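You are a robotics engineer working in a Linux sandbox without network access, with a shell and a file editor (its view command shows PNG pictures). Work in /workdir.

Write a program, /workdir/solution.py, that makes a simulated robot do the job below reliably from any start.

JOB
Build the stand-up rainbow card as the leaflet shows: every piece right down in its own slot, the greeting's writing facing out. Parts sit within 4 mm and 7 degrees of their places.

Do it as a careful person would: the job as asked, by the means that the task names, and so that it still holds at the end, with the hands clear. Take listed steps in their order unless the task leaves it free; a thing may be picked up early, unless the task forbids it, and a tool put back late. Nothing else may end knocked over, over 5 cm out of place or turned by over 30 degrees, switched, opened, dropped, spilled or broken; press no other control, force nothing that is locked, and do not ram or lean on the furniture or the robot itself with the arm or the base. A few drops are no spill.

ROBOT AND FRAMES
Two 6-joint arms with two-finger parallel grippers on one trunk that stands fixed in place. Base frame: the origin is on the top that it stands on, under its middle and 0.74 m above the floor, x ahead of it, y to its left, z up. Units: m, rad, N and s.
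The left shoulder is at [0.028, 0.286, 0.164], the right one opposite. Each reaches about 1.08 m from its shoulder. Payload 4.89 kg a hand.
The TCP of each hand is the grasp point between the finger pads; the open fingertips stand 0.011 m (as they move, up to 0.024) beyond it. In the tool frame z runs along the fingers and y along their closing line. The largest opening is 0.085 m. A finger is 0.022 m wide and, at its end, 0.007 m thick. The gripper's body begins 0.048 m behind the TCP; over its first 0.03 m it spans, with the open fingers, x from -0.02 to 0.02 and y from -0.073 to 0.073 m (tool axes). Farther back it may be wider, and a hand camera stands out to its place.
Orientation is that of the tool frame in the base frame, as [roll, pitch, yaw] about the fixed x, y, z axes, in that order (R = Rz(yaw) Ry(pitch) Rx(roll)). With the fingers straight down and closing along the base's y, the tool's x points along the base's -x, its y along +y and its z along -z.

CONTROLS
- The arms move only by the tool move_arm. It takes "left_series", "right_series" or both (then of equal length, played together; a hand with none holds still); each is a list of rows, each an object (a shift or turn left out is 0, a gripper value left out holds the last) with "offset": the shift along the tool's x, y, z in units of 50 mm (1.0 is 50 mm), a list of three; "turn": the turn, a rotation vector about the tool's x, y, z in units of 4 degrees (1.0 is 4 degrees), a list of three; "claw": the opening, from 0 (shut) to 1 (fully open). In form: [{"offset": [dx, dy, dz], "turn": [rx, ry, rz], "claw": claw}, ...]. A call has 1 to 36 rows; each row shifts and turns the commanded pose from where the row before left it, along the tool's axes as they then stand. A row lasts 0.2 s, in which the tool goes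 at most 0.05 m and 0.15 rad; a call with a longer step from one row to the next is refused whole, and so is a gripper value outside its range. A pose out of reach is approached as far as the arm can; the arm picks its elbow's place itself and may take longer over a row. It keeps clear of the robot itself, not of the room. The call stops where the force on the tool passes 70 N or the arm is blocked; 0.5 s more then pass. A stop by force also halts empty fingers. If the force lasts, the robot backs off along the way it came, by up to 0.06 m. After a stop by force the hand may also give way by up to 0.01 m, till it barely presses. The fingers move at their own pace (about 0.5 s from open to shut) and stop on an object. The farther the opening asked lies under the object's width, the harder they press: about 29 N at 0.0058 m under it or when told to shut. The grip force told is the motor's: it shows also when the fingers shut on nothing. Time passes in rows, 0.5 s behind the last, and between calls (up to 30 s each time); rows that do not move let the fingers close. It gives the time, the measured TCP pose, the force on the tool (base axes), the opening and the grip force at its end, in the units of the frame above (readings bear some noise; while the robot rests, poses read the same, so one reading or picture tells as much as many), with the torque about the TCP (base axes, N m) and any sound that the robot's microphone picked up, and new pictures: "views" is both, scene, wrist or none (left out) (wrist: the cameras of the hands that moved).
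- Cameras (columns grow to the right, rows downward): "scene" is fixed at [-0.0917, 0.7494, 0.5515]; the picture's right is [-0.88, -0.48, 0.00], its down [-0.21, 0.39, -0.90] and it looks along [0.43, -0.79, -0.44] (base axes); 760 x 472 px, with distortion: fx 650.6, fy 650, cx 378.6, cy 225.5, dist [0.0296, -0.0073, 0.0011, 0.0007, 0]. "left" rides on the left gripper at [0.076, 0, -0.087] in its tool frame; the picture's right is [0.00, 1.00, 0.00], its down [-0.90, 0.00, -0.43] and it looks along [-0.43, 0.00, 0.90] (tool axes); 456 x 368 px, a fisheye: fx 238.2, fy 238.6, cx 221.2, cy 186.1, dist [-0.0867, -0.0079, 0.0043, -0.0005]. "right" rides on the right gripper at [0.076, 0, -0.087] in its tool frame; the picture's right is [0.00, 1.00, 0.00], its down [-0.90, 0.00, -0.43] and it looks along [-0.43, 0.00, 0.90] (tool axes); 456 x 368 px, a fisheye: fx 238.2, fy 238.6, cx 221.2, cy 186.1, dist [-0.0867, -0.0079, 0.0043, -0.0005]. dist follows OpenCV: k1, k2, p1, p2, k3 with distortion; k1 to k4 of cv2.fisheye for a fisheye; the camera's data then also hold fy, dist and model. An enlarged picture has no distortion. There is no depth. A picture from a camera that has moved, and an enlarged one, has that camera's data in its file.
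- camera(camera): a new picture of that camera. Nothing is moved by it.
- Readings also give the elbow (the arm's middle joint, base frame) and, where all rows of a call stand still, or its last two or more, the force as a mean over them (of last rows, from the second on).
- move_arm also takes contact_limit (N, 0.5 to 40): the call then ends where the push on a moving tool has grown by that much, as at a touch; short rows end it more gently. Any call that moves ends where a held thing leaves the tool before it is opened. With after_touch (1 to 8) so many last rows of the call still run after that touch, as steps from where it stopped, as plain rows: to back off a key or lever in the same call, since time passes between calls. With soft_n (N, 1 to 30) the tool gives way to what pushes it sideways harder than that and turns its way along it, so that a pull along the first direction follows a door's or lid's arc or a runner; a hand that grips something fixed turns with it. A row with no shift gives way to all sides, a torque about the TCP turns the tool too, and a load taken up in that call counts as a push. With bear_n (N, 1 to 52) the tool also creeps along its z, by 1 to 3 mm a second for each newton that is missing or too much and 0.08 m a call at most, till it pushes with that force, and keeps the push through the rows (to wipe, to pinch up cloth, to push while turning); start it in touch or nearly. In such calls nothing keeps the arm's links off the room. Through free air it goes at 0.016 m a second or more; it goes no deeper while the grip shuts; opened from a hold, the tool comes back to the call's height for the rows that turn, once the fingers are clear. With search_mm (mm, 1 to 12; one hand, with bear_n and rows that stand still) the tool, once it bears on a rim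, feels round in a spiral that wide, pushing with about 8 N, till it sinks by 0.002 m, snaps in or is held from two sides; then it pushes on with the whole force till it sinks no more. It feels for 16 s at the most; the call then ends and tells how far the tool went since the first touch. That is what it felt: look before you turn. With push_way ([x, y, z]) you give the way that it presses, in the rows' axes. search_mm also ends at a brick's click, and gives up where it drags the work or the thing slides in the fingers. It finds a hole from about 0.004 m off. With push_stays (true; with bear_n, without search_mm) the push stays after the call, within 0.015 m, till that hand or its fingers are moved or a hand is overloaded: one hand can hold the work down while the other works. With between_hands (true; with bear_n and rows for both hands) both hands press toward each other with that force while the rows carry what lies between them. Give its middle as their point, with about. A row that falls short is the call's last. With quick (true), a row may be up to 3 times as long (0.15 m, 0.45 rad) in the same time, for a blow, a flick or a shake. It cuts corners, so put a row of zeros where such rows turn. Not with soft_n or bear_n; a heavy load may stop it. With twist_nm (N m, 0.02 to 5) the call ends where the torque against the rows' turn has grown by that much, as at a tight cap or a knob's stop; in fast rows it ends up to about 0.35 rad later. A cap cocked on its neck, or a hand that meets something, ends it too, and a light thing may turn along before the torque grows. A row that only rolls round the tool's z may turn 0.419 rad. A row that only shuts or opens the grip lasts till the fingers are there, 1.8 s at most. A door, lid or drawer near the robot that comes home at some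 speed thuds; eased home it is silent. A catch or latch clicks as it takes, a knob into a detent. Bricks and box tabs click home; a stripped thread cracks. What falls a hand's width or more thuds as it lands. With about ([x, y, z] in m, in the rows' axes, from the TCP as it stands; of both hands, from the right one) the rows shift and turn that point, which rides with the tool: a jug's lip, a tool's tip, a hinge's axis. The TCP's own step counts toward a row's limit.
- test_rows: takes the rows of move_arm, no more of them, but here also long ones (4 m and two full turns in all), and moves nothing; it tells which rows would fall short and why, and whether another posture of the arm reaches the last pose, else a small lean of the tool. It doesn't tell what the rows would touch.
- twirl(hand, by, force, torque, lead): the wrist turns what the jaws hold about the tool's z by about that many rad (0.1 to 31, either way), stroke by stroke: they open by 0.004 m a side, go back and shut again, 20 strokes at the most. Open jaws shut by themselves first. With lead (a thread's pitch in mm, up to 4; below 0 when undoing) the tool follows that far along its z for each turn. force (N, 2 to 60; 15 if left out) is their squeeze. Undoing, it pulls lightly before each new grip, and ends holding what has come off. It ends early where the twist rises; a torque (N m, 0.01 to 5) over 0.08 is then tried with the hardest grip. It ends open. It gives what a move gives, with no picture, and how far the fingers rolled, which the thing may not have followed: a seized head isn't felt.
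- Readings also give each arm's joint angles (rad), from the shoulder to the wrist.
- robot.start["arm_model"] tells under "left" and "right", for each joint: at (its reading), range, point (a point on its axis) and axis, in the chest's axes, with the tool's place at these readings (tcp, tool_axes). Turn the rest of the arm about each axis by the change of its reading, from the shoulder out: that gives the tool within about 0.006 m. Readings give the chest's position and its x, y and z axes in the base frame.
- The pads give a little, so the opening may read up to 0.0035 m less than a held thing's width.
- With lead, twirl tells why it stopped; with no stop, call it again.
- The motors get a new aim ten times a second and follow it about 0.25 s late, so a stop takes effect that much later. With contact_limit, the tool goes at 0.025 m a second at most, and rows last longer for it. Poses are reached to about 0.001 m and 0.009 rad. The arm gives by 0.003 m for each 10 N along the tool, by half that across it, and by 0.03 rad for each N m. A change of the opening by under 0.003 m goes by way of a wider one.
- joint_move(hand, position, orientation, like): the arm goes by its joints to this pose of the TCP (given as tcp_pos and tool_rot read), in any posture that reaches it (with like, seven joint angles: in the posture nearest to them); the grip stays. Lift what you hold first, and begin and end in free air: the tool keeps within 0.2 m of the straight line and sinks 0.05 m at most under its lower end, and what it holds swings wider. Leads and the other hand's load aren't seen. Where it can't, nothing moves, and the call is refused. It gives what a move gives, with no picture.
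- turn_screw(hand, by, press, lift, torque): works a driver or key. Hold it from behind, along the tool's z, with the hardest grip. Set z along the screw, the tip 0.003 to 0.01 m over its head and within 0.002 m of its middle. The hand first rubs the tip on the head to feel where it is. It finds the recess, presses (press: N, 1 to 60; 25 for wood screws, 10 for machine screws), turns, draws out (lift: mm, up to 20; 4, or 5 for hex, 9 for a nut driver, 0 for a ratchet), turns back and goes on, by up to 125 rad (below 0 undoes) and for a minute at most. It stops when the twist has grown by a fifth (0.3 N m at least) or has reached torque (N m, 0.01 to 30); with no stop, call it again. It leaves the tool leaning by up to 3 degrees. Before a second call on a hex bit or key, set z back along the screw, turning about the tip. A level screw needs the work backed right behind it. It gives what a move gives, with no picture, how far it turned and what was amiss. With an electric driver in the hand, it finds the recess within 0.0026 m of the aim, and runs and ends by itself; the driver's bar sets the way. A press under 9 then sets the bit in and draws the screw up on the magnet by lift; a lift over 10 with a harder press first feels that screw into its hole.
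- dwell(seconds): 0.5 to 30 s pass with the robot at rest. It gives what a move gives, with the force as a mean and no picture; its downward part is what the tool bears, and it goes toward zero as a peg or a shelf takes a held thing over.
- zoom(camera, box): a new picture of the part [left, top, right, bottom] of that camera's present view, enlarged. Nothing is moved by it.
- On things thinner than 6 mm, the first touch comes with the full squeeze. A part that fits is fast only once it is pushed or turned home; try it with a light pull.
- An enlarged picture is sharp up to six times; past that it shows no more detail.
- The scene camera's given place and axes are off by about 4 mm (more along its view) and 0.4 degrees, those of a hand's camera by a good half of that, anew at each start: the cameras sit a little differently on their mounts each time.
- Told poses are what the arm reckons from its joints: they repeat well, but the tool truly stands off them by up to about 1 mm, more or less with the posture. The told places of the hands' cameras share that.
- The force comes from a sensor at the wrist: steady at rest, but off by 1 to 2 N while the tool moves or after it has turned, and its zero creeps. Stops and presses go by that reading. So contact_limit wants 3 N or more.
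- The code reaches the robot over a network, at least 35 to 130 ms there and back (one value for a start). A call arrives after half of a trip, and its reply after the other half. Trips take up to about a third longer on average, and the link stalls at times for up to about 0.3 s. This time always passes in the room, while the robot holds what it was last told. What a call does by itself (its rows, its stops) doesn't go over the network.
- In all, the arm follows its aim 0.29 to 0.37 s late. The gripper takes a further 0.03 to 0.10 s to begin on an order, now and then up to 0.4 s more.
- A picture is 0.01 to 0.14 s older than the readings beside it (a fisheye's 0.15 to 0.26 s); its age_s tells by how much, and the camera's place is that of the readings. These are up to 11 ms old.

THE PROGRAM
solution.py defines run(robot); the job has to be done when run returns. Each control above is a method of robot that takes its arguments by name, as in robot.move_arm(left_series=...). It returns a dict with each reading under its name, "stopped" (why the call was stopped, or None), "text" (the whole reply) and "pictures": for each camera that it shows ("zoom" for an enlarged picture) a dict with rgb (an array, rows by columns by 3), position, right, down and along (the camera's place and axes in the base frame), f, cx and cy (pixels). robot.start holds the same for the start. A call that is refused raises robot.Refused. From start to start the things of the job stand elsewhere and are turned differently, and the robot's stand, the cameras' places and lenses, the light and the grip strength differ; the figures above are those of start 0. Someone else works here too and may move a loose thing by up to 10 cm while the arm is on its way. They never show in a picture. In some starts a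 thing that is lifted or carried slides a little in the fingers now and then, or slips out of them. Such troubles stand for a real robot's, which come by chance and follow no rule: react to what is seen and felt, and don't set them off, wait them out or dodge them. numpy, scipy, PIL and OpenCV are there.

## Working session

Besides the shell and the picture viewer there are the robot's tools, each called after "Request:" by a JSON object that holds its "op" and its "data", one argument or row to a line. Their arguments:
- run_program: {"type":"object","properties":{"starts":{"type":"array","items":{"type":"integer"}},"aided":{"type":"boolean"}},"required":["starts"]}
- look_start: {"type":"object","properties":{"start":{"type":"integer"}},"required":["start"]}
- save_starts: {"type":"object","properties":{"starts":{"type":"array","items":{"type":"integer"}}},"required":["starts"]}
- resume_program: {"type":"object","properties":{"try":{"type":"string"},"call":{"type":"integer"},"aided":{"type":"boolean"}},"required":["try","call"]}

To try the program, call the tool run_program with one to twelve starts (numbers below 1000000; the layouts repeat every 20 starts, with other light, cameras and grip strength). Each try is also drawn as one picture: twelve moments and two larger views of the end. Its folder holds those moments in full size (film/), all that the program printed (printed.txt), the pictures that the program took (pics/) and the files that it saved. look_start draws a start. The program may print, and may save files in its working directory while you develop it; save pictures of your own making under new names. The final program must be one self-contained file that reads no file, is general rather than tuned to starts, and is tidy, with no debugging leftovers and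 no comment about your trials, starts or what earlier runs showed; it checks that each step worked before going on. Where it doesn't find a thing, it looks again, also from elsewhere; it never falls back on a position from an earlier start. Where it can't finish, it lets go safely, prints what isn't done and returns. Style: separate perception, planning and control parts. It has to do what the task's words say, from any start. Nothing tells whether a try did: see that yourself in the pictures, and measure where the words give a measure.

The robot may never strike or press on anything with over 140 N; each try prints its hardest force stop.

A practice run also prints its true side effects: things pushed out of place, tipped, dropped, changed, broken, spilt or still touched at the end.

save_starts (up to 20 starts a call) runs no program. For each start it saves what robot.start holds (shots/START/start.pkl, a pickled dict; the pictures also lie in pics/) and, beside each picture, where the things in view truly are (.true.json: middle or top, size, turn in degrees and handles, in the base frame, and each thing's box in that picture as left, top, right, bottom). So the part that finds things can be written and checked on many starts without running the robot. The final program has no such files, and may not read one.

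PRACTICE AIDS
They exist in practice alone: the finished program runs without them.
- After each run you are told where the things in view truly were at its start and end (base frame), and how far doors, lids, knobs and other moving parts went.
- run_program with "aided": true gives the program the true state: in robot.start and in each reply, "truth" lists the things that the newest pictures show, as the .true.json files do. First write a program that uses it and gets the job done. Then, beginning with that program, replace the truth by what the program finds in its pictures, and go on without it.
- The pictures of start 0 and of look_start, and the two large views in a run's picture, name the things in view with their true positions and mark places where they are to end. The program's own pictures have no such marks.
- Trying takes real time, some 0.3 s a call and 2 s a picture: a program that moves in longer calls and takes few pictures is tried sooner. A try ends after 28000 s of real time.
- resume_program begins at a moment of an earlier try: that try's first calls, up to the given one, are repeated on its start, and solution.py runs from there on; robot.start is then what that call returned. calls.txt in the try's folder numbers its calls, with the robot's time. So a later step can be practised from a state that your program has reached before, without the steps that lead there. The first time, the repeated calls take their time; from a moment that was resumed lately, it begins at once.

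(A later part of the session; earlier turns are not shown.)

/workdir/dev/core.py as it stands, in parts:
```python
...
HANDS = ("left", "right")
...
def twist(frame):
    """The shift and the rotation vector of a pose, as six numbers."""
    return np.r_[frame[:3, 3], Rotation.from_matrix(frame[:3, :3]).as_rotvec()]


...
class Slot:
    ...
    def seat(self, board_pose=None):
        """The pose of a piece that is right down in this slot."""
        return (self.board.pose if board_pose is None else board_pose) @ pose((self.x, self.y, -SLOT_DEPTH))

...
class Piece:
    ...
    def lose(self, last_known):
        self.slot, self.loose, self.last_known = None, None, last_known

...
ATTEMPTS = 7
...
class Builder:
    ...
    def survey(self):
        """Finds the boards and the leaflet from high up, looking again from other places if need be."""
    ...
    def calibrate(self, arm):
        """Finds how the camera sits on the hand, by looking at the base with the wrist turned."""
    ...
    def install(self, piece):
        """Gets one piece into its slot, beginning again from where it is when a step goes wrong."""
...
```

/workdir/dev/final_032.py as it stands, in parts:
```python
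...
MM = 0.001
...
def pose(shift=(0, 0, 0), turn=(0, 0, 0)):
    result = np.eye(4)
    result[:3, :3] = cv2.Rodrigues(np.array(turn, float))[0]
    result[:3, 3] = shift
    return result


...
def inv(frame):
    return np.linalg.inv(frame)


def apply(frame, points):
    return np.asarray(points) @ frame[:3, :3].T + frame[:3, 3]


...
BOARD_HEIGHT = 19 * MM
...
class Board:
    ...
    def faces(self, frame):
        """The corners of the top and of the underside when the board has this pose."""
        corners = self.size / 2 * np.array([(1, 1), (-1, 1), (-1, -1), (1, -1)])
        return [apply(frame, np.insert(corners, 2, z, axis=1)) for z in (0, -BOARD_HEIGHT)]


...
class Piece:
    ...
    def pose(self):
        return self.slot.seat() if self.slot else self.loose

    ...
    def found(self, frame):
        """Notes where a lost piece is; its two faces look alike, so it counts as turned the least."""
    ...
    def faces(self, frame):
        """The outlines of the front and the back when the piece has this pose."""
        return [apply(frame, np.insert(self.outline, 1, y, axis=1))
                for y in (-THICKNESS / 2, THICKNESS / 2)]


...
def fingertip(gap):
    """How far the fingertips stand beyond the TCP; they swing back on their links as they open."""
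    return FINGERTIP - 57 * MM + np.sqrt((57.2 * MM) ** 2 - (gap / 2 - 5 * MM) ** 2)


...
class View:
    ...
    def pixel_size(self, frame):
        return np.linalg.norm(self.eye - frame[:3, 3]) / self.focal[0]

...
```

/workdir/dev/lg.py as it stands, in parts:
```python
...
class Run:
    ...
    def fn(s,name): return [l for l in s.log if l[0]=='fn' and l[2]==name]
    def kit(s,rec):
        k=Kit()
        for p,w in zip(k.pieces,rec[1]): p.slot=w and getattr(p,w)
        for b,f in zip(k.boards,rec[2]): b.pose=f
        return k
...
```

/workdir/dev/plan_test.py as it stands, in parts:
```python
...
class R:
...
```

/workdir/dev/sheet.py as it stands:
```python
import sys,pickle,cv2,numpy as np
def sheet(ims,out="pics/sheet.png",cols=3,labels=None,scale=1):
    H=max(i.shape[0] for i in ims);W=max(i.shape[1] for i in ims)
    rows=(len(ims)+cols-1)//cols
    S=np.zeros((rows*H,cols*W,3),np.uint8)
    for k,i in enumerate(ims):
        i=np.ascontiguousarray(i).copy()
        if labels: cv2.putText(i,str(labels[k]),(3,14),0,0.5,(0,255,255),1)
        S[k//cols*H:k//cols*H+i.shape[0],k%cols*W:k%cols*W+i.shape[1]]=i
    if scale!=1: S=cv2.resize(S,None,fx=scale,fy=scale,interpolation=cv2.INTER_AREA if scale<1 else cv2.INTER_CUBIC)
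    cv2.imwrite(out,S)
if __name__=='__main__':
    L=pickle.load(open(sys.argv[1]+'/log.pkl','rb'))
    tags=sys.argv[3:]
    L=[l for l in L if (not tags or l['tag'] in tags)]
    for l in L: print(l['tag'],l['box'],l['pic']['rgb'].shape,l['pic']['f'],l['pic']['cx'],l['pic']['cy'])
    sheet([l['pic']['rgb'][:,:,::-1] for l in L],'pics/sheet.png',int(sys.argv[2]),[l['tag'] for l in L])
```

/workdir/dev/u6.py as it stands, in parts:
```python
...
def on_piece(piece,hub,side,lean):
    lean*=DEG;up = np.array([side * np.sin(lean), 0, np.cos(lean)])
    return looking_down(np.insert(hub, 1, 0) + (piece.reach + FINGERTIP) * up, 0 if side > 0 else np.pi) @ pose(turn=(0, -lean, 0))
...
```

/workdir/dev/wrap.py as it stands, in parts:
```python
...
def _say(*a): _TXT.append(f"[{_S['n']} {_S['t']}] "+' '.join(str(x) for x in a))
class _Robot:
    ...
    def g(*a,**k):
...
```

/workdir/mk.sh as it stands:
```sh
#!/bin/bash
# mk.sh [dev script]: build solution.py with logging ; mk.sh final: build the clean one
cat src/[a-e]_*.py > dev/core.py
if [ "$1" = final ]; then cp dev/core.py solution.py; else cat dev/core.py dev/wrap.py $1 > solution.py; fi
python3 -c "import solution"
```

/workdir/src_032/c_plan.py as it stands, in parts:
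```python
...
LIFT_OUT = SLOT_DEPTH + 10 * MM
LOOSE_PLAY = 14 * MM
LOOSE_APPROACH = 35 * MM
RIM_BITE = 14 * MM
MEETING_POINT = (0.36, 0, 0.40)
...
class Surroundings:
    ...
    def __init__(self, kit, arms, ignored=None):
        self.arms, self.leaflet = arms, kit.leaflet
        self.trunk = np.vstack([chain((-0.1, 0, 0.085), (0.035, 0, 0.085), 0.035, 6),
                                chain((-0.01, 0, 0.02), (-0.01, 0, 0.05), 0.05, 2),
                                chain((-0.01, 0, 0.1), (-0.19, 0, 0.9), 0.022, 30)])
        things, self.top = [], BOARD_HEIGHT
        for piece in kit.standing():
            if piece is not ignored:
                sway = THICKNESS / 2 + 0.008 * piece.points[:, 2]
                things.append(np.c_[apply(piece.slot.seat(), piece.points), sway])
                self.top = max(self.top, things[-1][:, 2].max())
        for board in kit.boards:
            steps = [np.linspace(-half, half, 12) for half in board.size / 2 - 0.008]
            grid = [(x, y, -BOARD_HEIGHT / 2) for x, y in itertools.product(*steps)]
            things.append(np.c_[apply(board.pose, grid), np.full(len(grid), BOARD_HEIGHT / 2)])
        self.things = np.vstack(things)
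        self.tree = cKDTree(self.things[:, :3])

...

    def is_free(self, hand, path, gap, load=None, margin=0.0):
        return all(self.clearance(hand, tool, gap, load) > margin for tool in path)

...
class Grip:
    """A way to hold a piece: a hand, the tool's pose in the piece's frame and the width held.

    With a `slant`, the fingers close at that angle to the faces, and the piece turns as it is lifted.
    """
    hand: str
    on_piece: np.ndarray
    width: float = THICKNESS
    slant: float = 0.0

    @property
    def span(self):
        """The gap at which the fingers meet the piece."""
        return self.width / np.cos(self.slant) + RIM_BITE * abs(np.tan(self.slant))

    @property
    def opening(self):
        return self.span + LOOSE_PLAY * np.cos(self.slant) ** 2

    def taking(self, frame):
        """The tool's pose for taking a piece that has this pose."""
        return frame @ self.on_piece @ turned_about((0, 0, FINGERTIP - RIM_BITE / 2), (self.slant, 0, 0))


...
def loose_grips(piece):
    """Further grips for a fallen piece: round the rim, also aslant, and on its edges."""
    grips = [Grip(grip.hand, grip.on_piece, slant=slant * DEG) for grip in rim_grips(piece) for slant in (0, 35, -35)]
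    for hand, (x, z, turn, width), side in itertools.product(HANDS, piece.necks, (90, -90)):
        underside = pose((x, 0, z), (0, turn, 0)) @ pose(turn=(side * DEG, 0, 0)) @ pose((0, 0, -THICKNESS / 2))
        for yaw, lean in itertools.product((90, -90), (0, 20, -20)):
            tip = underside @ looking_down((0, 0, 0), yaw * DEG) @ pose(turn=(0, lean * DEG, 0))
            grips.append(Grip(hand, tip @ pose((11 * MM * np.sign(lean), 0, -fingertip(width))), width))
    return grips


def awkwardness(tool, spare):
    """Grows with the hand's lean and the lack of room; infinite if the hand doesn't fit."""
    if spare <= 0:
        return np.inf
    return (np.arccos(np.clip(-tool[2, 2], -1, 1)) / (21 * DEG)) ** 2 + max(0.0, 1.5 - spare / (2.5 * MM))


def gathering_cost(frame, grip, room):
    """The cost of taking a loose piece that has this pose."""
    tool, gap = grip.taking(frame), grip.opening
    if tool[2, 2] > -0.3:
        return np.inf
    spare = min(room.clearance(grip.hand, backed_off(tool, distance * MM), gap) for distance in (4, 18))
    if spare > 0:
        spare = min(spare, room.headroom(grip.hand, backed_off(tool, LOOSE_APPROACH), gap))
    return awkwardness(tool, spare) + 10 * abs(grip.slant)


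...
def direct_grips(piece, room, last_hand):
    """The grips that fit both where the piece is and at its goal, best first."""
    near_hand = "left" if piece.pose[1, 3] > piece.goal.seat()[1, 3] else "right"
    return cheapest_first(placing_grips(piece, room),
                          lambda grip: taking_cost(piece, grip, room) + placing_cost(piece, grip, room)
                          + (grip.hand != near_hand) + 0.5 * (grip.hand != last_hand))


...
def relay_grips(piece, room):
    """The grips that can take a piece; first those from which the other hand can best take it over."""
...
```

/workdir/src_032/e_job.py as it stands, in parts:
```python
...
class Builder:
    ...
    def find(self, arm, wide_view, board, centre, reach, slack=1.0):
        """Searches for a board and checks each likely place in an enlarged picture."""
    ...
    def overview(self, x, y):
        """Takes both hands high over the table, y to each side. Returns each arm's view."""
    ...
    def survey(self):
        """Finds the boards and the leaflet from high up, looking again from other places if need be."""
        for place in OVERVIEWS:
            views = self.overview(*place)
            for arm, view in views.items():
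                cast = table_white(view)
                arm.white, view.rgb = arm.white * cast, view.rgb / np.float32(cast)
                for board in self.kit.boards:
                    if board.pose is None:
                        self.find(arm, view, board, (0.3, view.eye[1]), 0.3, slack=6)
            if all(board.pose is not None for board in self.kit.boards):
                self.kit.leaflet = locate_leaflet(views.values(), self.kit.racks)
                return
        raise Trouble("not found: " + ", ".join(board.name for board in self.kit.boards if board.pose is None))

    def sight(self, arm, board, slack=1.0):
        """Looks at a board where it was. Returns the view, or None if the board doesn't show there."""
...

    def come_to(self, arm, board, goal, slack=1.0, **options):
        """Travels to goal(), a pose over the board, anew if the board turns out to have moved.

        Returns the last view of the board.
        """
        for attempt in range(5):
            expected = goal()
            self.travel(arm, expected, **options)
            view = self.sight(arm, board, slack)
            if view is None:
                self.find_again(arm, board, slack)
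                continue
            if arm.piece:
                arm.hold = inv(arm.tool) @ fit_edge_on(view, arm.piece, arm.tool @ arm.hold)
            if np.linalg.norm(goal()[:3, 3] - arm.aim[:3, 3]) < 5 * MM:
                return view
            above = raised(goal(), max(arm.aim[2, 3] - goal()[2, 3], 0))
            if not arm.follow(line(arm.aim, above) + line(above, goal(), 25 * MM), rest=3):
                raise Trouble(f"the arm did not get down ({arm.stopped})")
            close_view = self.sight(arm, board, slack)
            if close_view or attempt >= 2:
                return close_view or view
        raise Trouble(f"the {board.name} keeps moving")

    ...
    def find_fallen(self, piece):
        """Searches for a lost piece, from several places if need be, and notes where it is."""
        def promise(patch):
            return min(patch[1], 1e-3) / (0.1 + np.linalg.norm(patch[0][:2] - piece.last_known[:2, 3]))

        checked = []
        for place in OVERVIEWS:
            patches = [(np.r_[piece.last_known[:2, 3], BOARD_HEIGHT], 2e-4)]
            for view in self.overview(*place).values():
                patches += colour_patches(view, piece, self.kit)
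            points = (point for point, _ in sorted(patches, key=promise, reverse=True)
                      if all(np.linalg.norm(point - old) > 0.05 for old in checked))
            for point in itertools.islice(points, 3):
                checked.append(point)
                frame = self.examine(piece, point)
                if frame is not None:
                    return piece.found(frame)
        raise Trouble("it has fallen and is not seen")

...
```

```bash
cd /workdir && grep -l "_dev" dev/*.py | tr '\n' ' '; echo; ls -t dev/*.py | head -8 | tr '\n' ' '; echo; cat dev/$(ls -t $(grep -l "def _dev" dev/*.py) | head -1 | xargs basename); cat dev/lg.py; sed -n 1,45p dev/plan_test.py
```

```text
dev/d1.py dev/d2.py dev/d4.py dev/d5.py dev/d6.py dev/slips.py dev/wrap.py 
dev/core.py dev/final_032.py dev/t_last2.py dev/wrap.py dev/t_last.py dev/d6.py dev/t_loose.py dev/t_sure.py 

# practice set-up: the sky panel is taken by its very edge, and later passed on upside down
def print(*a): _say('PRINT',*a)
def _dev(robot):
    import builtins
    s=Builder(robot);s.survey()
    for a in s.arms.values(): s.calibrate(a)
    sky=s.kit.pieces[-1];out=[]
    for k in range(2):
        try:
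            grip=s.choose_grip(sky,[])[0] if sky.slot is sky.home else placing_grips(sky,s.room(sky))[0]
            if k==0:
                arm=s.pick(sky,Grip(grip.hand,raised(grip.on_piece,.017)));arm.hold=inv(grip.on_piece)
            else:
                arm=s.pick(sky,grip);U=turned_about((0,0,sky.height/2),(0,np.pi,0))
                arm.hold=arm.hold@U
                for _ in range(2):
                    if not is_sure(sky,Grip(arm.hand,inv(arm.hold)),s.room()) and s.hand_over(arm): arm=s.arms[OTHER[arm.hand]]
                arm=s.secure(arm)
            s.place(arm,sky.goal);out.append('ok')
        except Trouble as e:
            out.append('FAIL '+str(e));break
    builtins.print(*out)
    raise SystemExit(1)
import glob,json,pickle,sys,os
from core import *
import core
from sheet import sheet
np.set_printoptions(suppress=True,linewidth=220,precision=2)
class Run:
    def __init__(s,name):
        a,_,b=str(name).partition(":");s.dir=glob.glob(f"runs/{int(a):03d}_start{b or chr(42)}")[0]
        s.log=pickle.load(open(s.dir+'/log.pkl','rb'))
        s.calls={l[1]:l for l in s.log if l[0]=='call'}
        files=sorted((f for f in glob.glob(s.dir+'/pics/*.png') if not os.path.basename(f).startswith('000')),key=lambda f:int(os.path.basename(f).split('_')[0]))
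        ns=[n for n,l in s.calls.items() if l[2] in('zoom','camera')]
        s.files=dict(zip(ns[::-1],files[::-1]))
    def pic(s,n):
        p=json.load(open(s.files[n][:-4]+'.json'));p['rgb']=cv2.imread(s.files[n])[:,:,::-1];return p
    def view(s,rec):
        v=View(s.pic(rec[1]),rec[2],rec[3],rec[4],rec[5]);v.call=rec[1];v.held=rec[6] if len(rec)>6 else [];return v
    def fn(s,name): return [l for l in s.log if l[0]=='fn' and l[2]==name]
    def kit(s,rec):
        k=Kit()
        for p,w in zip(k.pieces,rec[1]): p.slot=w and getattr(p,w)
        for b,f in zip(k.boards,rec[2]): b.pose=f
        return k
def bgr(view,scale=1,gamma=1):
    im=(255*(np.clip(view.rgb[:,:,::-1],0,255)/255)**(1/gamma)).astype(np.uint8)
    return np.ascontiguousarray(cv2.resize(im,None,fx=scale,fy=scale,interpolation=cv2.INTER_CUBIC))
def dots(im,view,pts,col=(255,0,255),scale=1):
    for u,v in (view.project(pts)+.5)*scale-.5:
        if 0<=u<im.shape[1]-1 and 0<=v<im.shape[0]-1: im[int(round(v)),int(round(u))]=col
def draw_board(im,view,board,frame,pieces=(),scale=1):
    dots(im,view,apply(frame,board_edges(board,apply(inv(frame),view.eye))[0]),(255,0,255),scale)
    for p in pieces:
        if p.slot and p.slot.board is board:
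            for y in (-1.5e-3,1.5e-3): dots(im,view,apply(frame@pose((p.slot.x,p.slot.y+y,-SLOT_DEPTH)),p.rim(2e-3)[0]),(255,255,0),scale)
def topview(view,frame,half=(.125,.135),res=.0005,step=10,z=0):
    xs=np.arange(-half[0],half[0],res);ys=np.arange(half[1],-half[1],-res)
    X,Y=np.meshgrid(xs,ys);im=np.nan_to_num(sample(view.rgb,view.project(apply(frame,np.dstack([X,Y,0*X+z])))))
    im=np.ascontiguousarray(np.clip(im,0,255).astype(np.uint8)[:,:,::-1]);ov=im.copy()
    if step:
        for v in np.arange(-300,300,step):
            i=int(round((v/1e3-xs[0])/res));j=int(round((ys[0]-v/1e3)/res))
            cv2.line(ov,(i,0),(i,2000),(255,255,0),1);cv2.line(ov,(0,j),(2000,j),(255,255,0),1)
        im=cv2.addWeighted(im,.85,ov,.15,0)
        for v in np.arange(-300,300,step*2):
            i=int(round((v/1e3-xs[0])/res));j=int(round((ys[0]-v/1e3)/res))
            cv2.putText(im,str(v),(i,10),0,.35,(0,255,255));cv2.putText(im,str(v),(0,j),0,.35,(0,255,255))
    return im
import sys,json,glob,pickle,time
from core import *
import core
np.set_printoptions(suppress=True,linewidth=200,precision=3)
def truth(s):
    T={}
    for f in glob.glob(f'shots/{s}/pics/*.true.json'):
        for t in json.load(open(f))['things']: T[t['name']]=t
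    def P(n,dy=0): t=T[n];return pose(t['centre'][:2]+[.019],(0,0,t['yaw']*DEG))@pose((0,dy,0))
    return [P('slotted card base'),P('yellow rainbow arch'),P('greeting banner',.084)]
class R:
    def __init__(s,k): s.start=pickle.load(open(f'shots/{k}/start.pkl','rb'))
def follow(s,path,gap=None,**k):
    for r in rows_along(s.aim,list(path)):
        assert np.linalg.norm(r['offset'])<=1 and np.linalg.norm(r['turn'])*4*DEG<=.15,r
    s.aim=s.tool=path[-1];s.gap=gap or s.gap;R.rows+=len(path);return True
if __name__=='__main__':
  Arm.follow=follow;Arm.objection=lambda s,p:''
  for k in map(int,sys.argv[1:]):
    b=Builder(R(k));R.rows=0;t0=time.time()
    for bd,p in zip(b.kit.boards,truth(k)): bd.pose=p
    for h,a in b.arms.items():
        a.aim=a.tool=looking_down((.4,.22*b.models[h].side,.42));a.gap=PICK_GAP
    o=[]
    for p in b.kit.pieces:
        try:
            g,direct=b.choose_grip(p,[]);a=b.arms[g.hand]
            b.travel(a,p.slot.seat()@g.on_piece,gap=PICK_GAP,ignored=p);a.aim=raised(p.slot.seat()@g.on_piece,LIFT_OUT);p.slot=None;a.piece,a.hold=p,inv(g.on_piece);a.gap=.003
            b.travel(a,raised(p.goal.seat(),LIFT_OUT)@g.on_piece);a.aim=raised(p.goal.seat()@g.on_piece,.04);a.piece=None;b.last_hand=a.hand
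            oa=b.arms[OTHER[a.hand]].aim
            o.append(f"{g.hand[0]}{'+' if g.on_piece[0,0]>0 else '-'}{-np.degrees(np.arcsin(g.on_piece[2,0]))+1e-6:.0f}"+('' if direct else 'RELAY')+('B' if oa[0,3]<0.1 else ''))
        except Trouble as e: o.append('FAIL:'+p.name+':'+str(e)[:8]);a.piece=None
        p.slot=p.goal
    print(k,*o,R.rows,round(time.time()-t0),flush=True)
```

```bash
cd /workdir && cat > dev/d7.py <<'E'

# practice set-up: the banner is in, the left cloud has fallen
def print(*a):
    import builtins; _say('PRINT',*a); builtins.print(*a)
def _dev(robot):
    global ATTEMPTS
    s=Builder(robot);k=s.kit;k.banner.slot=k.banner.goal;c=k.pieces[1];c.slot=None
    s.survey()
    for a in s.arms.values(): s.calibrate(a)
    c.lose(c.home.seat());ATTEMPTS=NATT
    try: s.install(c);print('ok')
    except Trouble as e: print('FAIL',e)
    raise SystemExit(1)
NATT=3
E
./mk.sh dev/d7.py
```

```text
(no output)
```

Request:
{"op": "resume_program", "data": {
  "try": "034_start30349",
  "call": 78,
  "aided": true
}}

```text
start 30349: the program ran to its end; ended at 128 s after 0 calls; force stops 0; side effects: none; picture: runs/036_start30349/film.png
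truly, at the start (base frame, m): slotted card base middle [0.372, -0.032, 0.01], turned 95.0 degrees; greeting banner middle [0.269, -0.258, 0.024], turned -87.0 degrees; paper cloud middle [0.318, -0.208, 0.03], turned -87.0 degrees; paper cloud middle [0.324, -0.302, 0.03], turned -87.0 degrees; purple rainbow arch middle [0.239, 0.217, 0.034], turned -82.0 degrees; blue rainbow arch middle [0.272, 0.221, 0.04], turned -82.0 degrees; green rainbow arch middle [0.306, 0.226, 0.046], turned -82.0 degrees; yellow rainbow arch middle [0.34, 0.231, 0.052], turned -82.0 degrees; orange rainbow arch middle [0.373, 0.236, 0.058], turned -82.0 degrees; red rainbow arch middle [0.407, 0.241, 0.064], turned -82.0 degrees; pink paper balloon middle [0.375, -0.21, 0.071], turned -87.0 degrees; teal paper balloon middle [0.379, -0.294, 0.083], turned -87.0 degrees; purple paper balloon middle [0.439, -0.288, 0.086], turned -87.0 degrees; paper sun middle [0.434, -0.208, 0.083], turned -87.0 degrees; sky panel middle [0.439, 0.246, 0.09], turned -82.0 degrees; rainbow card leaflet middle [0.607, -0.015, 0.133], turned -89.0 degrees
truly, at the end (base frame, m): slotted card base middle [0.372, -0.032, 0.01], turned 95.0 degrees; greeting banner middle [0.434, -0.027, 0.024], turned 95.0 degrees; paper cloud middle [0.297, -0.19, 0.021], turned -107.0 degrees; paper cloud middle [0.324, -0.302, 0.03], turned -86.0 degrees; purple rainbow arch middle [0.239, 0.217, 0.034], turned -82.0 degrees; blue rainbow arch middle [0.272, 0.221, 0.04], turned -82.0 degrees; green rainbow arch middle [0.306, 0.226, 0.046], turned -82.0 degrees; yellow rainbow arch middle [0.34, 0.231, 0.052], turned -82.0 degrees; orange rainbow arch middle [0.373, 0.236, 0.058], turned -82.0 degrees; red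 rainbow arch middle [0.407, 0.241, 0.064], turned -82.0 degrees; pink paper balloon middle [0.376, -0.21, 0.071], turned -86.0 degrees; teal paper balloon middle [0.379, -0.294, 0.083], turned -86.0 degrees; purple paper balloon middle [0.439, -0.288, 0.086], turned -86.0 degrees; paper sun middle [0.434, -0.208, 0.083], turned -86.0 degrees; sky panel middle [0.439, 0.246, 0.09], turned -82.0 degrees; narrow drying rack middle [0.354, -0.253, 0.01], turned -86.0 degrees
le "solution.py", line 1265, in __init__
    self.lens = robot.start["pictures"][hand]
                ~~~~~~~~~~~~~~~~~~~~~~~^^^^^^
KeyError: 'left'
```

```bash
cd /workdir && python3 - <<'E'
s=open('dev/d7.py').read()
s=s.replace("    s=Builder(robot);","    robot.start=dict(robot.start,pictures={h:robot.camera(camera=h)['pictures'][h] for h in HANDS})\n    s=Builder(robot);")
open('dev/d7.py','w').write(s)
E
./mk.sh dev/d7.py
```

```text
(no output)
```

Request:
{"op": "resume_program", "data": {
  "try": "034_start30349",
  "call": 78,
  "aided": true
}}

```text
start 30349: the program crashed; ended at 340 s after 123 calls; force stops 0; side effects: none; picture: runs/037_start30349/film.png
truly, at the start (base frame, m): slotted card base middle [0.372, -0.032, 0.01], turned 95.0 degrees; greeting banner middle [0.269, -0.258, 0.024], turned -87.0 degrees; paper cloud middle [0.318, -0.208, 0.03], turned -87.0 degrees; paper cloud middle [0.324, -0.302, 0.03], turned -87.0 degrees; purple rainbow arch middle [0.239, 0.217, 0.034], turned -82.0 degrees; blue rainbow arch middle [0.272, 0.221, 0.04], turned -82.0 degrees; green rainbow arch middle [0.306, 0.226, 0.046], turned -82.0 degrees; yellow rainbow arch middle [0.34, 0.231, 0.052], turned -82.0 degrees; orange rainbow arch middle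 [0.373, 0.236, 0.058], turned -82.0 degrees; red rainbow arch middle [0.407, 0.241, 0.064], turned -82.0 degrees; pink paper balloon middle [0.375, -0.21, 0.071], turned -87.0 degrees; teal paper balloon middle [0.379, -0.294, 0.083], turned -87.0 degrees; purple paper balloon middle [0.439, -0.288, 0.086], turned -87.0 degrees; paper sun middle [0.434, -0.208, 0.083], turned -87.0 degrees; sky panel middle [0.439, 0.246, 0.09], turned -82.0 degrees; rainbow card leaflet middle [0.607, -0.015, 0.133], turned -89.0 degrees
truly, at the end (base frame, m): slotted card base middle [0.372, -0.032, 0.01], turned 95.0 degrees; greeting banner middle [0.434, -0.027, 0.024], turned 95.0 degrees; paper cloud middle [0.426, -0.097, 0.03], turned 95.0 degrees; paper cloud middle [0.326, -0.308, 0.03], turned -86.0 degrees; purple rainbow arch middle [0.239, 0.217, 0.034], turned -82.0 degrees; blue rainbow arch middle [0.272, 0.221, 0.04], turned -82.0 degrees; green rainbow arch middle [0.306, 0.226, 0.046], turned -82.0 degrees; yellow rainbow arch middle [0.34, 0.231, 0.052], turned -82.0 degrees; orange rainbow arch middle [0.373, 0.236, 0.058], turned -82.0 degrees; red rainbow arch middle [0.407, 0.241, 0.064], turned -82.0 degrees; pink paper balloon middle [0.376, -0.214, 0.071], turned -86.0 degrees; teal paper balloon middle [0.382, -0.298, 0.083], turned -86.0 degrees; purple paper balloon middle [0.441, -0.292, 0.086], turned -86.0 degrees; paper sun middle [0.434, -0.212, 0.083], turned -86.0 degrees; sky panel middle [0.439, 0.246, 0.09], turned -82.0 degrees; rainbow card leaflet middle [0.607, -0.015, 0.133], turned -89.0 degrees
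The left cloud: the fingers did not close on it.
ok
```

```bash
cd /workdir && grep -v "fit_board\|overlap\|colour_patches" runs/037_start30349/trace.txt | sed -n '/find_fallen/,$p' | cut -c1-170
```

```text
[37 181.3] > find_fallen  left cloud
[39 185.8]    move r 18  [ 399.6 -220.7  419.3] F [0.27, -2.48, 2.09] gap 0.0119 0.1 
[41 188.3]    move l 9  [399.4 220.3 420. ] F [-0.11, -0.81, 0.27] gap 0.0119 0.0 
[45 194.1]    move r 23  [345.9 -90.3 248.6] F [0.36, 0.43, -0.98] gap 0.0119 0.1 
[48 198.9]    move r 20  [ 361.8 -287.2  248. ] F [0.72, -1.84, 1.22] gap 0.0119 0.2 
[51 203.7]    move r 20  [ 183.6 -203.1  248.7] F [-0.25, -3.88, 4.24] gap 0.0119 0.0 
[52 203.7]   locate_loose left cloud -> [  321.16  -197.82    23.25  1064.74 -1442.19 -1406.84] cpu 1.5
[53 203.7]   choose_grip left cloud -> (Grip(right x-0 side1.0 lean70 w34 z1 s0.0), False) cpu 0.8
[53 203.7] > pick  left cloud Grip(right x-0 side1.0 lean70 w34 z1 s0.0)
[55 214.4]    move r 36  [ 304.4 -192.5  233.4] F [-1.0, 1.8, 0.1] gap 0.0481 0.0 
[56 216.7]    move r 8  [ 307.2 -192.5   79.4] F [-0.31, 1.94, -1.0] gap 0.0481 0.1 
[57 218.9]    move r 8 4 [ 316.6 -195.8   52.2] F [-0.4, 0.1, 0.5] gap 0.0481 0.2 
[58 221.6]    move r 12 4 [ 322.1 -197.2   42.3] F [0.8, -0.6, 0.8] gap 0.0481 0.2 stopped in row 11 (right hand): TOUCH
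[59 224.7]    move r 8  [ 321.  -197.    44.7] F [-0.43, -0.74, 4.22] gap 0.0 17.3 
[60 226.4]    move r 3  [ 321.8 -197.6   43.5] F [0.06, -0.75, 0.45] gap 0.0481 0.0 
[60 226.4] ! pick Trouble('the fingers did not close on it')
[60 226.4] PRINT The left cloud: the fingers did not close on it.
[60 226.4] > find_fallen  left cloud
[62 233.6]    move r 32  [ 401.2 -219.2  419.1] F [1.2, -4.06, 2.54] gap 0.0119 0.1 
[64 235.5]    move l 6  [399.4 220.2 420. ] F [-0.18, -0.53, -0.24] gap 0.0119 0.1 
[68 241.1]    move r 23  [341.5 -86.3 247.3] F [0.94, -1.44, -0.2] gap 0.0119 0.0 
[71 245.9]    move r 20  [ 360.9 -282.9  247.5] F [1.03, -3.42, 2.15] gap 0.0119 0.1 
[74 250.7]    move r 20  [ 181.  -201.9  247.4] F [1.46, -5.52, 4.94] gap 0.0119 0.0 
[75 250.7]   locate_loose left cloud -> [  317.38  -193.32    22.27  1067.19 -1384.89 -1393.46] cpu 1.4
[77 256.4]    move r 13  [ 438.9 -350.   419.1] F [0.7, -3.8, 2.6] gap 0.0119 0.1 
[78 256.4]   choose_grip left cloud -> (Grip(left x-0 side1.0 lean70 w34 z1 s0.0), False) cpu 1.0
[78 256.4] > pick  left cloud Grip(left x-0 side1.0 lean70 w34 z1 s0.0)
[80 264.4]    move l 35  [ 303.7 -189.9   79.4] F [4.74, -1.5, -3.01] gap 0.0481 0.1 
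[81 266.7]    move l 8 4 [ 314.  -192.6   52.9] F [0.4, 0.1, 0.2] gap 0.0481 0.1 
[82 269.3]    move l 12 4 [ 317.2 -194.2   42.3] F [-0.1, -0.6, 0.4] gap 0.0483 0.0 stopped in row 10 (left hand): TOUCH
[83 271.8]    move l 8  [ 317.5 -193.3   44.2] F [-0.69, -0.12, 3.5] gap 0.034 21.9 
[84 273.9]    move l 7 8 [ 317.1 -193.7   67.7] F [0.3, 0.1, -0.2] gap 0.034 21.2 
[85 275.0]    move l 1 4 [ 317.1 -193.7   67.5] F [0.01, 0.1, -0.03] gap 0.034 21.3 
[85 275.0]   pick left cloud -> left cpu 0.4
[85 275.0] > hand_over  left
[87 278.6]    move r 12  [ 360.2 -121.1  512.1] F [2.34, -5.8, 2.65] gap 0.0308 0.2 
[89 281.2]    move r 8  [ 438.9 -350.7  419.3] F [1.2, -4.1, 2.8] gap 0.0308 0.1 
[91 286.5]    move l 23  [364.   24.2 388.4] F [-0.73, -1.92, 3.45] gap 0.034 22.0 
[93 289.7]    move r 12  [ 360.7 -122.6  512.4] F [2.76, -5.57, 2.98] gap 0.0308 0.1 
[95 291.8]    move l 7  [362.9  25.5 387.9] F [-0.39, -2.15, 3.26] gap 0.034 21.7 
[97 293.5]    move r 5  [358.9 -50.2 435.4] F [2.84, -5.66, 2.08] gap 0.0308 0.1 
[98 296.4]    move r 11 4 [358.1 -26.7 410.6] F [0.24, 0.13, 0.64] gap 0.0308 0.1 
[99 298.1]    move r 3  [358.1 -26.9 410.6] F [0.45, -0.5, 0.6] gap 0.0032 17.3 
[100 299.6]    move l 3  [362.9  25.7 387.9] F [-0.27, -1.69, 3.28] gap 0.0481 0.1 
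[101 301.5]    move l 6  [361.2  90.3 511.8] F [-1.0, -1.41, 3.55] gap 0.0481 0.1 
[101 301.5]   hand_over -> True cpu 0.4
[101 301.5] > secure  right
[101 301.5] > measure_hold  right
[103 304.4]    move r 11  [361.1 -80.2 419.3] F [-1.41, 1.8, 0.43] gap 0.0027 17.2 
[105 307.6]    move l 12  [360.6  79.2 440.2] F [-1.31, -3.47, 6.41] gap 0.0481 0.2 
[106 307.6]   fingers [ 0.5  -0.    0.    0.   -0.04 -0.  ]
[106 307.6]   face_on [0.9  0.   1.06 0.   9.59 0.  ] 0.8024691358024691
[106 307.6]   face_on [ 0.9  -0.    1.06  0.    9.66  0.  ] 0.8024691358024691
[106 307.6]   face_on [ -7.51  -0.     0.04  -0.   242.41  -0.  ] 0.4266666666666667
[106 307.6]   locate_held left cloud -> [  -3.39   -0.     52.63    0.   2784.67    0.  ] cpu 1.3
[106 307.6]   is_sure left cloud -> True cpu 0.0
[106 307.6]   secure -> right cpu 1.4
[106 307.6] > place  right card base
[108 314.2]    move l 22  [438.9 349.6 420.6] F [-5.4, 1.1, 3.1] gap 0.0481 0.2 
[110 318.7]    move r 19  [425.9 -82.5 256.1] F [-1.99, 4.22, -0.62] gap 0.0027 17.7 
[111 318.7]   edge_on [-0.   -0.11  0.    0.81  0.   -0.03]
[112 321.7]    move r 11  [425.2 -84.2  90.7] F [-1.95, 5.02, -0.88] gap 0.0027 16.9 
[114 324.5]    move r 10 3.5 [424.7 -80.   71.8] F [0.41, -0.89, -0.59] gap 0.0027 17.1 
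[115 326.8]    move r 8 3.5 [425.2 -81.2  72.3] F [-0.25, 0.37, -0.48] gap 0.0027 17.0 
[116 329.1]    move r 8 3.5 [424.4 -81.8  72.3] F [-0.16, 0.29, 0.24] gap 0.0027 17.2 
[116 329.1]   align -> True cpu 0.0
[117 330.8]    move r 5 4 [424.4 -81.6  67.4] F [0.4, -0.06, 0.32] gap 0.0027 16.9 
[118 332.5]    move r 5 8 [424.8 -81.4  64.8] F [0.38, 0.18, 0.11] gap 0.0027 17.5 
[119 334.4]    move r 6 6 [424.7 -81.3  56.9] F [0.0, 0.18, -0.06] gap 0.0027 17.2 
[120 336.3]    move r 6 10 [424.6 -81.6  53.8] F [0.29, -0.55, 2.59] gap 0.0027 17.3 
[120 336.3]   insert -> -0.0007 cpu 0.0
[120 336.3] > let_go  right card base -0.0007
[121 337.6]    move r 3  [424.8 -81.6  52.8] F [-0.09, -0.8, 0.84] gap 0.0059 0.0 
[122 339.7]    move r 7  [424.3 -81.4  95.4] F [0.19, -0.43, -0.07] gap 0.0059 0.1 
[123 339.7] PRINT ok
[123 339.7] real 339 {'move_arm': array([ 62.  , 339.7 , 254.05]), 'zoom': array([25.  ,  0.  , 41.57]), 'camera': array([ 8. ,  0. , 11.5]), 'test_rows': array([28.  ,  
```

```bash
cd /workdir && cat > dev/d8.py <<'E'

def _dev(robot):
    for r in (robot.start, robot.move_arm(left_series=[{"claw":0},{},{}],views="wrist")):
        for h in HANDS:
            print(h,r[h+'_tcp_pos'],Rotation.from_euler('xyz',r[h+'_tool_rot']).as_matrix().T.round(2).tolist(),r[h+'_finger_gap'],r[h+'_force'],r['stopped'])
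    raise SystemExit(1)
E
./mk.sh dev/d8.py
```

```text
(no output)
```

Request:
{"op": "resume_program", "data": {
  "try": "034_start30349",
  "call": 119,
  "aided": true
}}

```text
start 30349: the program crashed; ended at 212 s after 1 calls; force stops 0; side effects: rb small comb is still touched; picture: runs/038_start30349/film.png
truly, at the start (base frame, m): slotted card base middle [0.372, -0.032, 0.01], turned 95.0 degrees; greeting banner middle [0.269, -0.258, 0.024], turned -87.0 degrees; paper cloud middle [0.318, -0.208, 0.03], turned -87.0 degrees; paper cloud middle [0.324, -0.302, 0.03], turned -87.0 degrees; purple rainbow arch middle [0.239, 0.217, 0.034], turned -82.0 degrees; blue rainbow arch middle [0.272, 0.221, 0.04], turned -82.0 degrees; green rainbow arch middle [0.306, 0.226, 0.046], turned -82.0 degrees; yellow rainbow arch middle [0.34, 0.231, 0.052], turned -82.0 degrees; orange rainbow arch middle [0.373, 0.236, 0.058], turned -82.0 degrees; red rainbow arch middle [0.407, 0.241, 0.064], turned -82.0 degrees; pink paper balloon middle [0.375, -0.21, 0.071], turned -87.0 degrees; teal paper balloon middle [0.379, -0.294, 0.083], turned -87.0 degrees; purple paper balloon middle [0.439, -0.288, 0.086], turned -87.0 degrees; paper sun middle [0.434, -0.208, 0.083], turned -87.0 degrees; sky panel middle [0.439, 0.246, 0.09], turned -82.0 degrees; rainbow card leaflet middle [0.607, -0.015, 0.133], turned -89.0 degrees
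truly, at the end (base frame, m): slotted card base middle [0.372, -0.032, 0.01], turned 95.0 degrees; greeting banner middle [0.434, -0.027, 0.024], turned 95.0 degrees; paper cloud middle [0.279, -0.192, 0.012], turned -103.0 degrees; paper cloud middle [0.324, -0.341, 0.029], turned -82.0 degrees; yellow rainbow arch middle [0.34, 0.231, 0.052], turned -82.0 degrees; orange rainbow arch middle [0.373, 0.236, 0.058], turned -82.0 degrees; red rainbow arch middle [0.407, 0.241, 0.064], turned -82.0 degrees; pink paper balloon middle [0.367, -0.245, 0.07], turned -82.0 degrees; teal paper balloon middle [0.378, -0.328, 0.082], turned -82.0 degrees; purple paper balloon middle [0.438, -0.318, 0.085], turned -82.0 degrees; paper sun middle [0.428, -0.239, 0.082], turned -82.0 degrees; sky panel middle [0.439, 0.246, 0.09], turned -82.0 degrees; narrow drying rack middle [0.351, -0.29, 0.009], turned -82.0 degrees; rainbow card leaflet middle [0.607, -0.015, 0.133], turned -89.0 degrees; wide drying rack middle [0.339, 0.231, 0.01], turned -82.0 degrees
left [0.3178, -0.2104, 0.0421] [[0.89, -0.3, 0.33], [-0.33, -0.94, 0.02], [0.31, -0.12, -0.94]] 0.0483 [1.3, -0.2, 1.8] None
right [0.4383, -0.3505, 0.4178] [[-0.98, 0.17, 0.0], [0.17, 0.98, -0.0], [-0.0, -0.0, -1.0]] 0.0116 [0.6, -4.2, 2.5] None
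left [0.3177, -0.2097, 0.0449] [[0.89, -0.3, 0.33], [-0.33, -0.95, 0.01], [0.31, -0.12, -0.94]] 0.0 [0.7, 3.7, 8.2] None
right [0.4383, -0.3505, 0.4179] [[-0.98, 0.17, 0.0], [0.17, 0.98, -0.0], [-0.0, -0.0, -1.0]] 0.0116 [0.9, -4.0, 2.6] None
```

```bash
cd /workdir && ./mk.sh dev/d7.py; grep -ln "relay_grips\|loose_grips" dev/*.py | tr '\n' ' '
```

```text
dev/core.py dev/e1.py dev/final_032.py dev/lw.py dev/t_sky.py 
```

Request:
{"op": "resume_program", "data": {
  "try": "034_start30349",
  "call": 126,
  "aided": true
}}

```text
start 30349: the program crashed; ended at 467 s after 134 calls; force stops 0; side effects: none; picture: runs/039_start30349/film.png
truly, at the start (base frame, m): slotted card base middle [0.372, -0.032, 0.01], turned 95.0 degrees; greeting banner middle [0.269, -0.258, 0.024], turned -87.0 degrees; paper cloud middle [0.318, -0.208, 0.03], turned -87.0 degrees; paper cloud middle [0.324, -0.302, 0.03], turned -87.0 degrees; purple rainbow arch middle [0.239, 0.217, 0.034], turned -82.0 degrees; blue rainbow arch middle [0.272, 0.221, 0.04], turned -82.0 degrees; green rainbow arch middle [0.306, 0.226, 0.046], turned -82.0 degrees; yellow rainbow arch middle [0.34, 0.231, 0.052], turned -82.0 degrees; orange rainbow arch middle [0.373, 0.236, 0.058], turned -82.0 degrees; red rainbow arch middle [0.407, 0.241, 0.064], turned -82.0 degrees; pink paper balloon middle [0.375, -0.21, 0.071], turned -87.0 degrees; teal paper balloon middle [0.379, -0.294, 0.083], turned -87.0 degrees; purple paper balloon middle [0.439, -0.288, 0.086], turned -87.0 degrees; paper sun middle [0.434, -0.208, 0.083], turned -87.0 degrees; sky panel middle [0.439, 0.246, 0.09], turned -82.0 degrees; rainbow card leaflet middle [0.607, -0.015, 0.133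], turned -89.0 degrees
truly, at the end (base frame, m): slotted card base middle [0.372, -0.032, 0.01], turned 95.0 degrees; greeting banner middle [0.434, -0.027, 0.024], turned 95.0 degrees; paper cloud middle [0.426, -0.096, 0.03], turned 95.0 degrees; paper cloud middle [0.324, -0.341, 0.03], turned -82.0 degrees; purple rainbow arch middle [0.243, 0.215, 0.034], turned -81.0 degrees; blue rainbow arch middle [0.276, 0.221, 0.04], turned -81.0 degrees; green rainbow arch middle [0.31, 0.226, 0.046], turned -81.0 degrees; yellow rainbow arch middle [0.343, 0.232, 0.052], turned -81.0 degrees; orange rainbow arch middle [0.377, 0.237, 0.058], turned -81.0 degrees; red rainbow arch middle [0.41, 0.243, 0.064], turned -81.0 degrees; pink paper balloon middle [0.369, -0.245, 0.071], turned -82.0 degrees; teal paper balloon middle [0.38, -0.328, 0.083], turned -82.0 degrees; purple paper balloon middle [0.439, -0.318, 0.086], turned -82.0 degrees; paper sun middle [0.428, -0.239, 0.083], turned -82.0 degrees; sky panel middle [0.442, 0.248, 0.09], turned -81.0 degrees; rainbow card leaflet middle [0.607, -0.015, 0.133], turned -89.0 degrees
The left cloud: it slipped out of the fingers.
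ok
```

```bash
cd /workdir; grep -v "fit_board\|overlap\|colour_patches" runs/039_start30349/trace.txt | sed -n '/locate_loose/,$p' | cut -c1-150 | head -24
```

```text
[52 300.9]   locate_loose left cloud -> [  303.88  -196.61    17.34   877.92 -1581.71 -1015.01] cpu 1.6
[53 300.9]   choose_grip left cloud -> (Grip(right x-0 side1.0 lean90 w34 z3 s0.0), False) cpu 1.8
[53 300.9] > pick  left cloud Grip(right x-0 side1.0 lean90 w34 z3 s0.0)
[55 312.9]    move r 36  [ 290.8 -175.6  243.3] F [0.1, -0.7, 1.1] gap 0.0489 0.2 
[56 315.4]    move r 9  [ 298.9 -175.2   69.9] F [1.11, -0.1, 0.52] gap 0.0483 0.1 
[57 317.6]    move r 8 4 [ 300.  -185.9   43.2] F [0.0, -0.8, -0.3] gap 0.0483 0.0 
[58 320.6]    move r 12 4 [ 301.1 -190.8   30.8] F [-0.34, -0.03, 3.43] gap 0.0483 0.1 stopped in row 12 (right hand): TOUCH
[59 323.1]    move r 8  [ 301.1 -189.6   34.7] F [-0.95, -1.55, 5.75] gap 0.0343 21.9 
[60 325.2]    move r 7 8 [ 301.7 -189.9   58.4] F [-0.4, 0.3, -0.4] gap 0.0343 21.8 
[61 326.4]    move r 1 4 [ 301.7 -189.9   58.3] F [-0.01, 0.03, -0.07] gap 0.0343 22.1 
[61 326.4]   pick left cloud -> right cpu 0.4
[61 326.4] > hand_over  right
[63 330.1]    move l 12  [360.7 133.1 500.5] F [-3.14, -1.42, 4.37] gap 0.0316 0.0 
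[65 336.2]    move r 27  [359.  -27.3 389.9] F [1.45, -2.26, -1.3] gap 0.0343 21.6 
[67 338.0]    move l 5  [360.   52.2 433.1] F [-2.16, -1.9, 4.29] gap 0.0316 0.1 
[68 340.9]    move l 11 4 [360.2  25.8 410.4] F [0.02, -0.05, -0.11] gap 0.0313 0.1 
[69 342.4]    move l 3  [360.1  26.  410.2] F [-0.75, 0.59, -0.01] gap 0.0032 17.5 
[70 343.8]    move r 3  [359.2 -27.5 390.1] F [1.54, -2.01, -1.11] gap 0.0483 0.0 
[71 345.7]    move r 6  [ 358.8 -116.9  496.8] F [0.51, -2.17, -1.66] gap 0.0483 0.1 
[71 345.7]   hand_over -> True cpu 0.4
[71 345.7] > secure  left
[71 345.7] > measure_hold  left
[73 348.7]    move l 11  [360.1  79.3 420.9] F [-2.08, 1.54, -2.36] gap 0.0027 16.6 
[75 351.0]    move r 8  [359.  -81.  439.5] F [2.03, -1.91, -2.33] gap 0.0483 0.1 
```

```bash
cd /workdir && python3 - <<'E'
def rep(f,a,b):
    s=open(f).read(); assert s.count(a)==1,(f,a,s.count(a)); open(f,'w').write(s.replace(a,b))
P='src/c_plan.py';J='src/e_job.py'
rep(P,"LOOSE_PLAY = 14 * MM\n","LOOSE_PLAY = 14 * MM\nTIGHT_PLAY = 7 * MM\n")
rep(P,"        self.arms, self.leaflet = arms, kit.leaflet\n","        self.arms, self.boards, self.leaflet = arms, kit.boards, kit.leaflet\n")
rep(P,'''    def is_free(self, hand, path, gap, load=None, margin=0.0):
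''','''    def snags(self, tool, opening, width):
        """Whether a fingertip may run into the side of a board as the fingers close to this width."""
        for board, side in itertools.product(self.boards, (-1, 1)):
            tips = apply(inv(board.pose) @ tool, [[(x * MM, side * gap / 2, fingertip(width)) for x in (-11, 11)]
                                                  for gap in (opening, width)])
            outside = (np.abs(tips[..., :2]) - board.size / 2).max(axis=-1)
            before, after = np.where(tips[..., 2] < 4 * MM, outside, np.inf).min(axis=1)
            if before > -3 * MM and after < min(before, 0) - MM:
                return True
        return False

    def is_free(self, hand, path, gap, load=None, margin=0.0):
''')
rep(P,'''    With a `slant`, the fingers close at that angle to the faces, and the piece turns as it is lifted.
''','''    With a `slant`, the fingers close at that angle to the faces, and the piece turns as it is lifted.
    `play` is how much wider than the piece they open.
''')
rep(P,"    slant: float = 0.0\n","    slant: float = 0.0\n    play: float = LOOSE_PLAY\n")
rep(P,"        return self.span + LOOSE_PLAY * np.cos(self.slant) ** 2","        return self.span + self.play * np.cos(self.slant) ** 2")
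rep(P,'''            grips.append(Grip(hand, tip @ pose((11 * MM * np.sign(lean), 0, -fingertip(width))), width))
''','''            tool = tip @ pose((11 * MM * np.sign(lean), 0, -fingertip(width)))
            grips += [Grip(hand, tool, width, play=play) for play in (LOOSE_PLAY, TIGHT_PLAY)]
''')
rep(P,'''    return awkwardness(tool, spare) + 10 * abs(grip.slant)
''','''    return (awkwardness(tool, spare) + 10 * abs(grip.slant) + 3 * (grip.play < LOOSE_PLAY)
            + 20 * room.snags(tool, gap, grip.span))
''')
rep(J,'''    def come_to(self, arm, board, goal, slack=1.0, **options):
''','''    def review_boards(self, views):
        """Notes, from the arms' views high over the table, which boards have been moved."""
        for board in self.kit.boards:
            old = board.pose
            for arm in sorted(views, key=lambda arm: views[arm].pixel_size(old)):
                if self.sight(arm, board) or self.find(arm, views[arm], board, old[:2, 3], 0.15):
                    break
            if np.allclose(board.faces(old), board.faces(board.pose), atol=2 * MM):
                board.pose = old  # this one was measured from nearer

    def come_to(self, arm, board, goal, slack=1.0, **options):
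''')
rep(J,'''            patches = [(np.r_[piece.last_known[:2, 3], BOARD_HEIGHT], 2e-4)]
            for view in self.overview(*place).values():
''','''            views = self.overview(*place)
            self.review_boards(views)
            patches = [(np.r_[piece.last_known[:2, 3], BOARD_HEIGHT], 2e-4)]
            for view in views.values():
''')
E
./mk.sh dev/d7.py; cat dev/lw.py | head -30
cat > dev/t_snag.py <<'E'
from lg import *
from plan_test import R
import final_032 as old, time
def fm(g): return f'{g.hand[0]} w{g.width*1e3:.0f} x{g.on_piece[0,3]*1e3:.0f} z{g.on_piece[2,3]*1e3:.0f} s{g.slant:.1f} p{getattr(g,"play",.014)*1e3:.0f}'
def one(d):
    out=[]
    r=Run(d[5:8]+':'+d.split('start')[1])
    for l in r.fn('locate_loose'):
        if l[5] is None: continue
        res=[]
        for M in (old,core):
            b=M.Builder(R(int(d.split('start')[1])%20));K=b.kit
            for p,w in zip(K.pieces,l[3][2][1]): p.slot=w and getattr(p,w)
            for bd,f in zip(K.boards,l[3][2][2]): bd.pose=f
            K.leaflet=pose(np.mean([apply(k.pose,(0,k.size[1]/2,-BOARD_HEIGHT)) for k in K.racks],axis=0)+(.04,0,0))
            p=[p for p in K.pieces if p.name==l[3][1][1]][0];p.lose(l[3][1][2]);p.found(l[5])
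            if p.slot: break
            room=b.room(p);t=time.time();g=(M.direct_grips(p,room,'right') or M.relay_grips(p,room) or [None])[0]
            res.append((g and fm(g),round(time.time()-t,1)))
        if res: out.append((res[0][0]==res[1][0],d[5:],l[1],p.name,res))
    return out
if __name__=='__main__':
    from multiprocessing import Pool
    ds=[d for d in sorted(glob.glob('runs/02[6-9]_*')+glob.glob('runs/0[3-9]*')) if os.path.exists(d+'/log.pkl')]
    o=sum(Pool(4).map(one,ds),[]);print(len(o),'max t',max(x[4][1][1] for x in o))
    for x in o:
        if not x[0]: print(*x[1:])
E
cd /workdir && PYTHONPATH=dev timeout 550 python3 dev/t_snag.py
```

```text
from lo import *
from plan_test import R
for a in sys.argv[1:]:
    name,n=a.split('@');r=Run(name);n,views,p,kit,c,(fr,sc)=case(r,int(n));b=Builder(R(int(name.split(':')[1])%20));b.kit=kit;p.found(fr);room=b.room(p)
    print(a,p.name,twist(fr)[:3],fr[:3,1],fr[:3,2])
    pl=placing_grips(p,room);print(' placing',len(pl),{g.hand for g in pl})
    o=[]
    for g in face_grips(p.pinches)+loose_grips(p):
        t=p.pose@g.on_piece
        if t[2,2]<-.3 and g.hand=='left':
            gap=g.width+LOOSE_PLAY
            o.append(f"w{g.width*1e3:.0f} {[round(max(-99,1e3*room.clearance(g.hand,backed_off(t,d*MM),gap))) for d in (4,18)]} {taking_cost(p,g,room):.1f} R{len(receiving_grips(g,pl,room))}")
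    print(' ',*o[:14],sep=' | ')Traceback (most recent call last):
  File "/workdir/dev/t_snag.py", line 1, in <module>
    from lg import *
  File "/workdir/dev/lg.py", line 2, in <module>
    from core import *
  File "/workdir/dev/core.py", line 10, in <module>
    import cv2
ModuleNotFoundError: No module named 'cv2'
```

```bash
cd /workdir; diff -r src_032 src | grep -c '^>' ; grep -n "snags\|review_boards\|TIGHT_PLAY" src/*.py; timeout 550 python3 dev/t_snag.py
```

```text
33
src/c_plan.py:11:TIGHT_PLAY = 7 * MM
src/c_plan.py:226:    def snags(self, tool, opening, width):
src/c_plan.py:356:            grips += [Grip(hand, tool, width, play=play) for play in (LOOSE_PLAY, TIGHT_PLAY)]
src/c_plan.py:376:            + 20 * room.snags(tool, gap, grip.span))
src/e_job.py:139:    def review_boards(self, views):
src/e_job.py:246:            self.review_boards(views)
32 max t 6.6
037_start30349 52 left cloud [('r w34 x-0 z1 s0.0 p14', 2.0), ('r w34 x-0 z1 s0.0 p7', 2.9)]
037_start30349 75 left cloud [('r w34 x-0 z1 s0.0 p14', 2.3), ('r w3 x-35 z42 s0.6 p14', 2.4)]
039_start30349 95 left cloud [('l w3 x-36 z16 s-0.6 p14', 1.8), ('r w34 x-0 z1 s0.0 p7', 2.1)]
```

```bash
cd /workdir && python3 - <<'E'
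s=open('dev/d7.py').read()
s=s.replace("    c.lose(c.home.seat());","    r=k.racks[1];r.pose=r.pose@pose((-.035,0,0),(0,0,-.07))\n    c.lose(c.home.seat());")
s=s.replace("NATT=3","""NATT=3
_rb=Builder.review_boards
def _rb2(s,v):
    o=[b.pose for b in s.kit.boards];_rb(s,v);_say('REVIEW',*[twist(inv(a)@b.pose)[[0,1,5]]*1e3 for a,b in zip(o,s.kit.boards)])
Builder.review_boards=_rb2""")
open('dev/d7.py','w').write(s)
E
./mk.sh dev/d7.py
```

```text
(no output)
```

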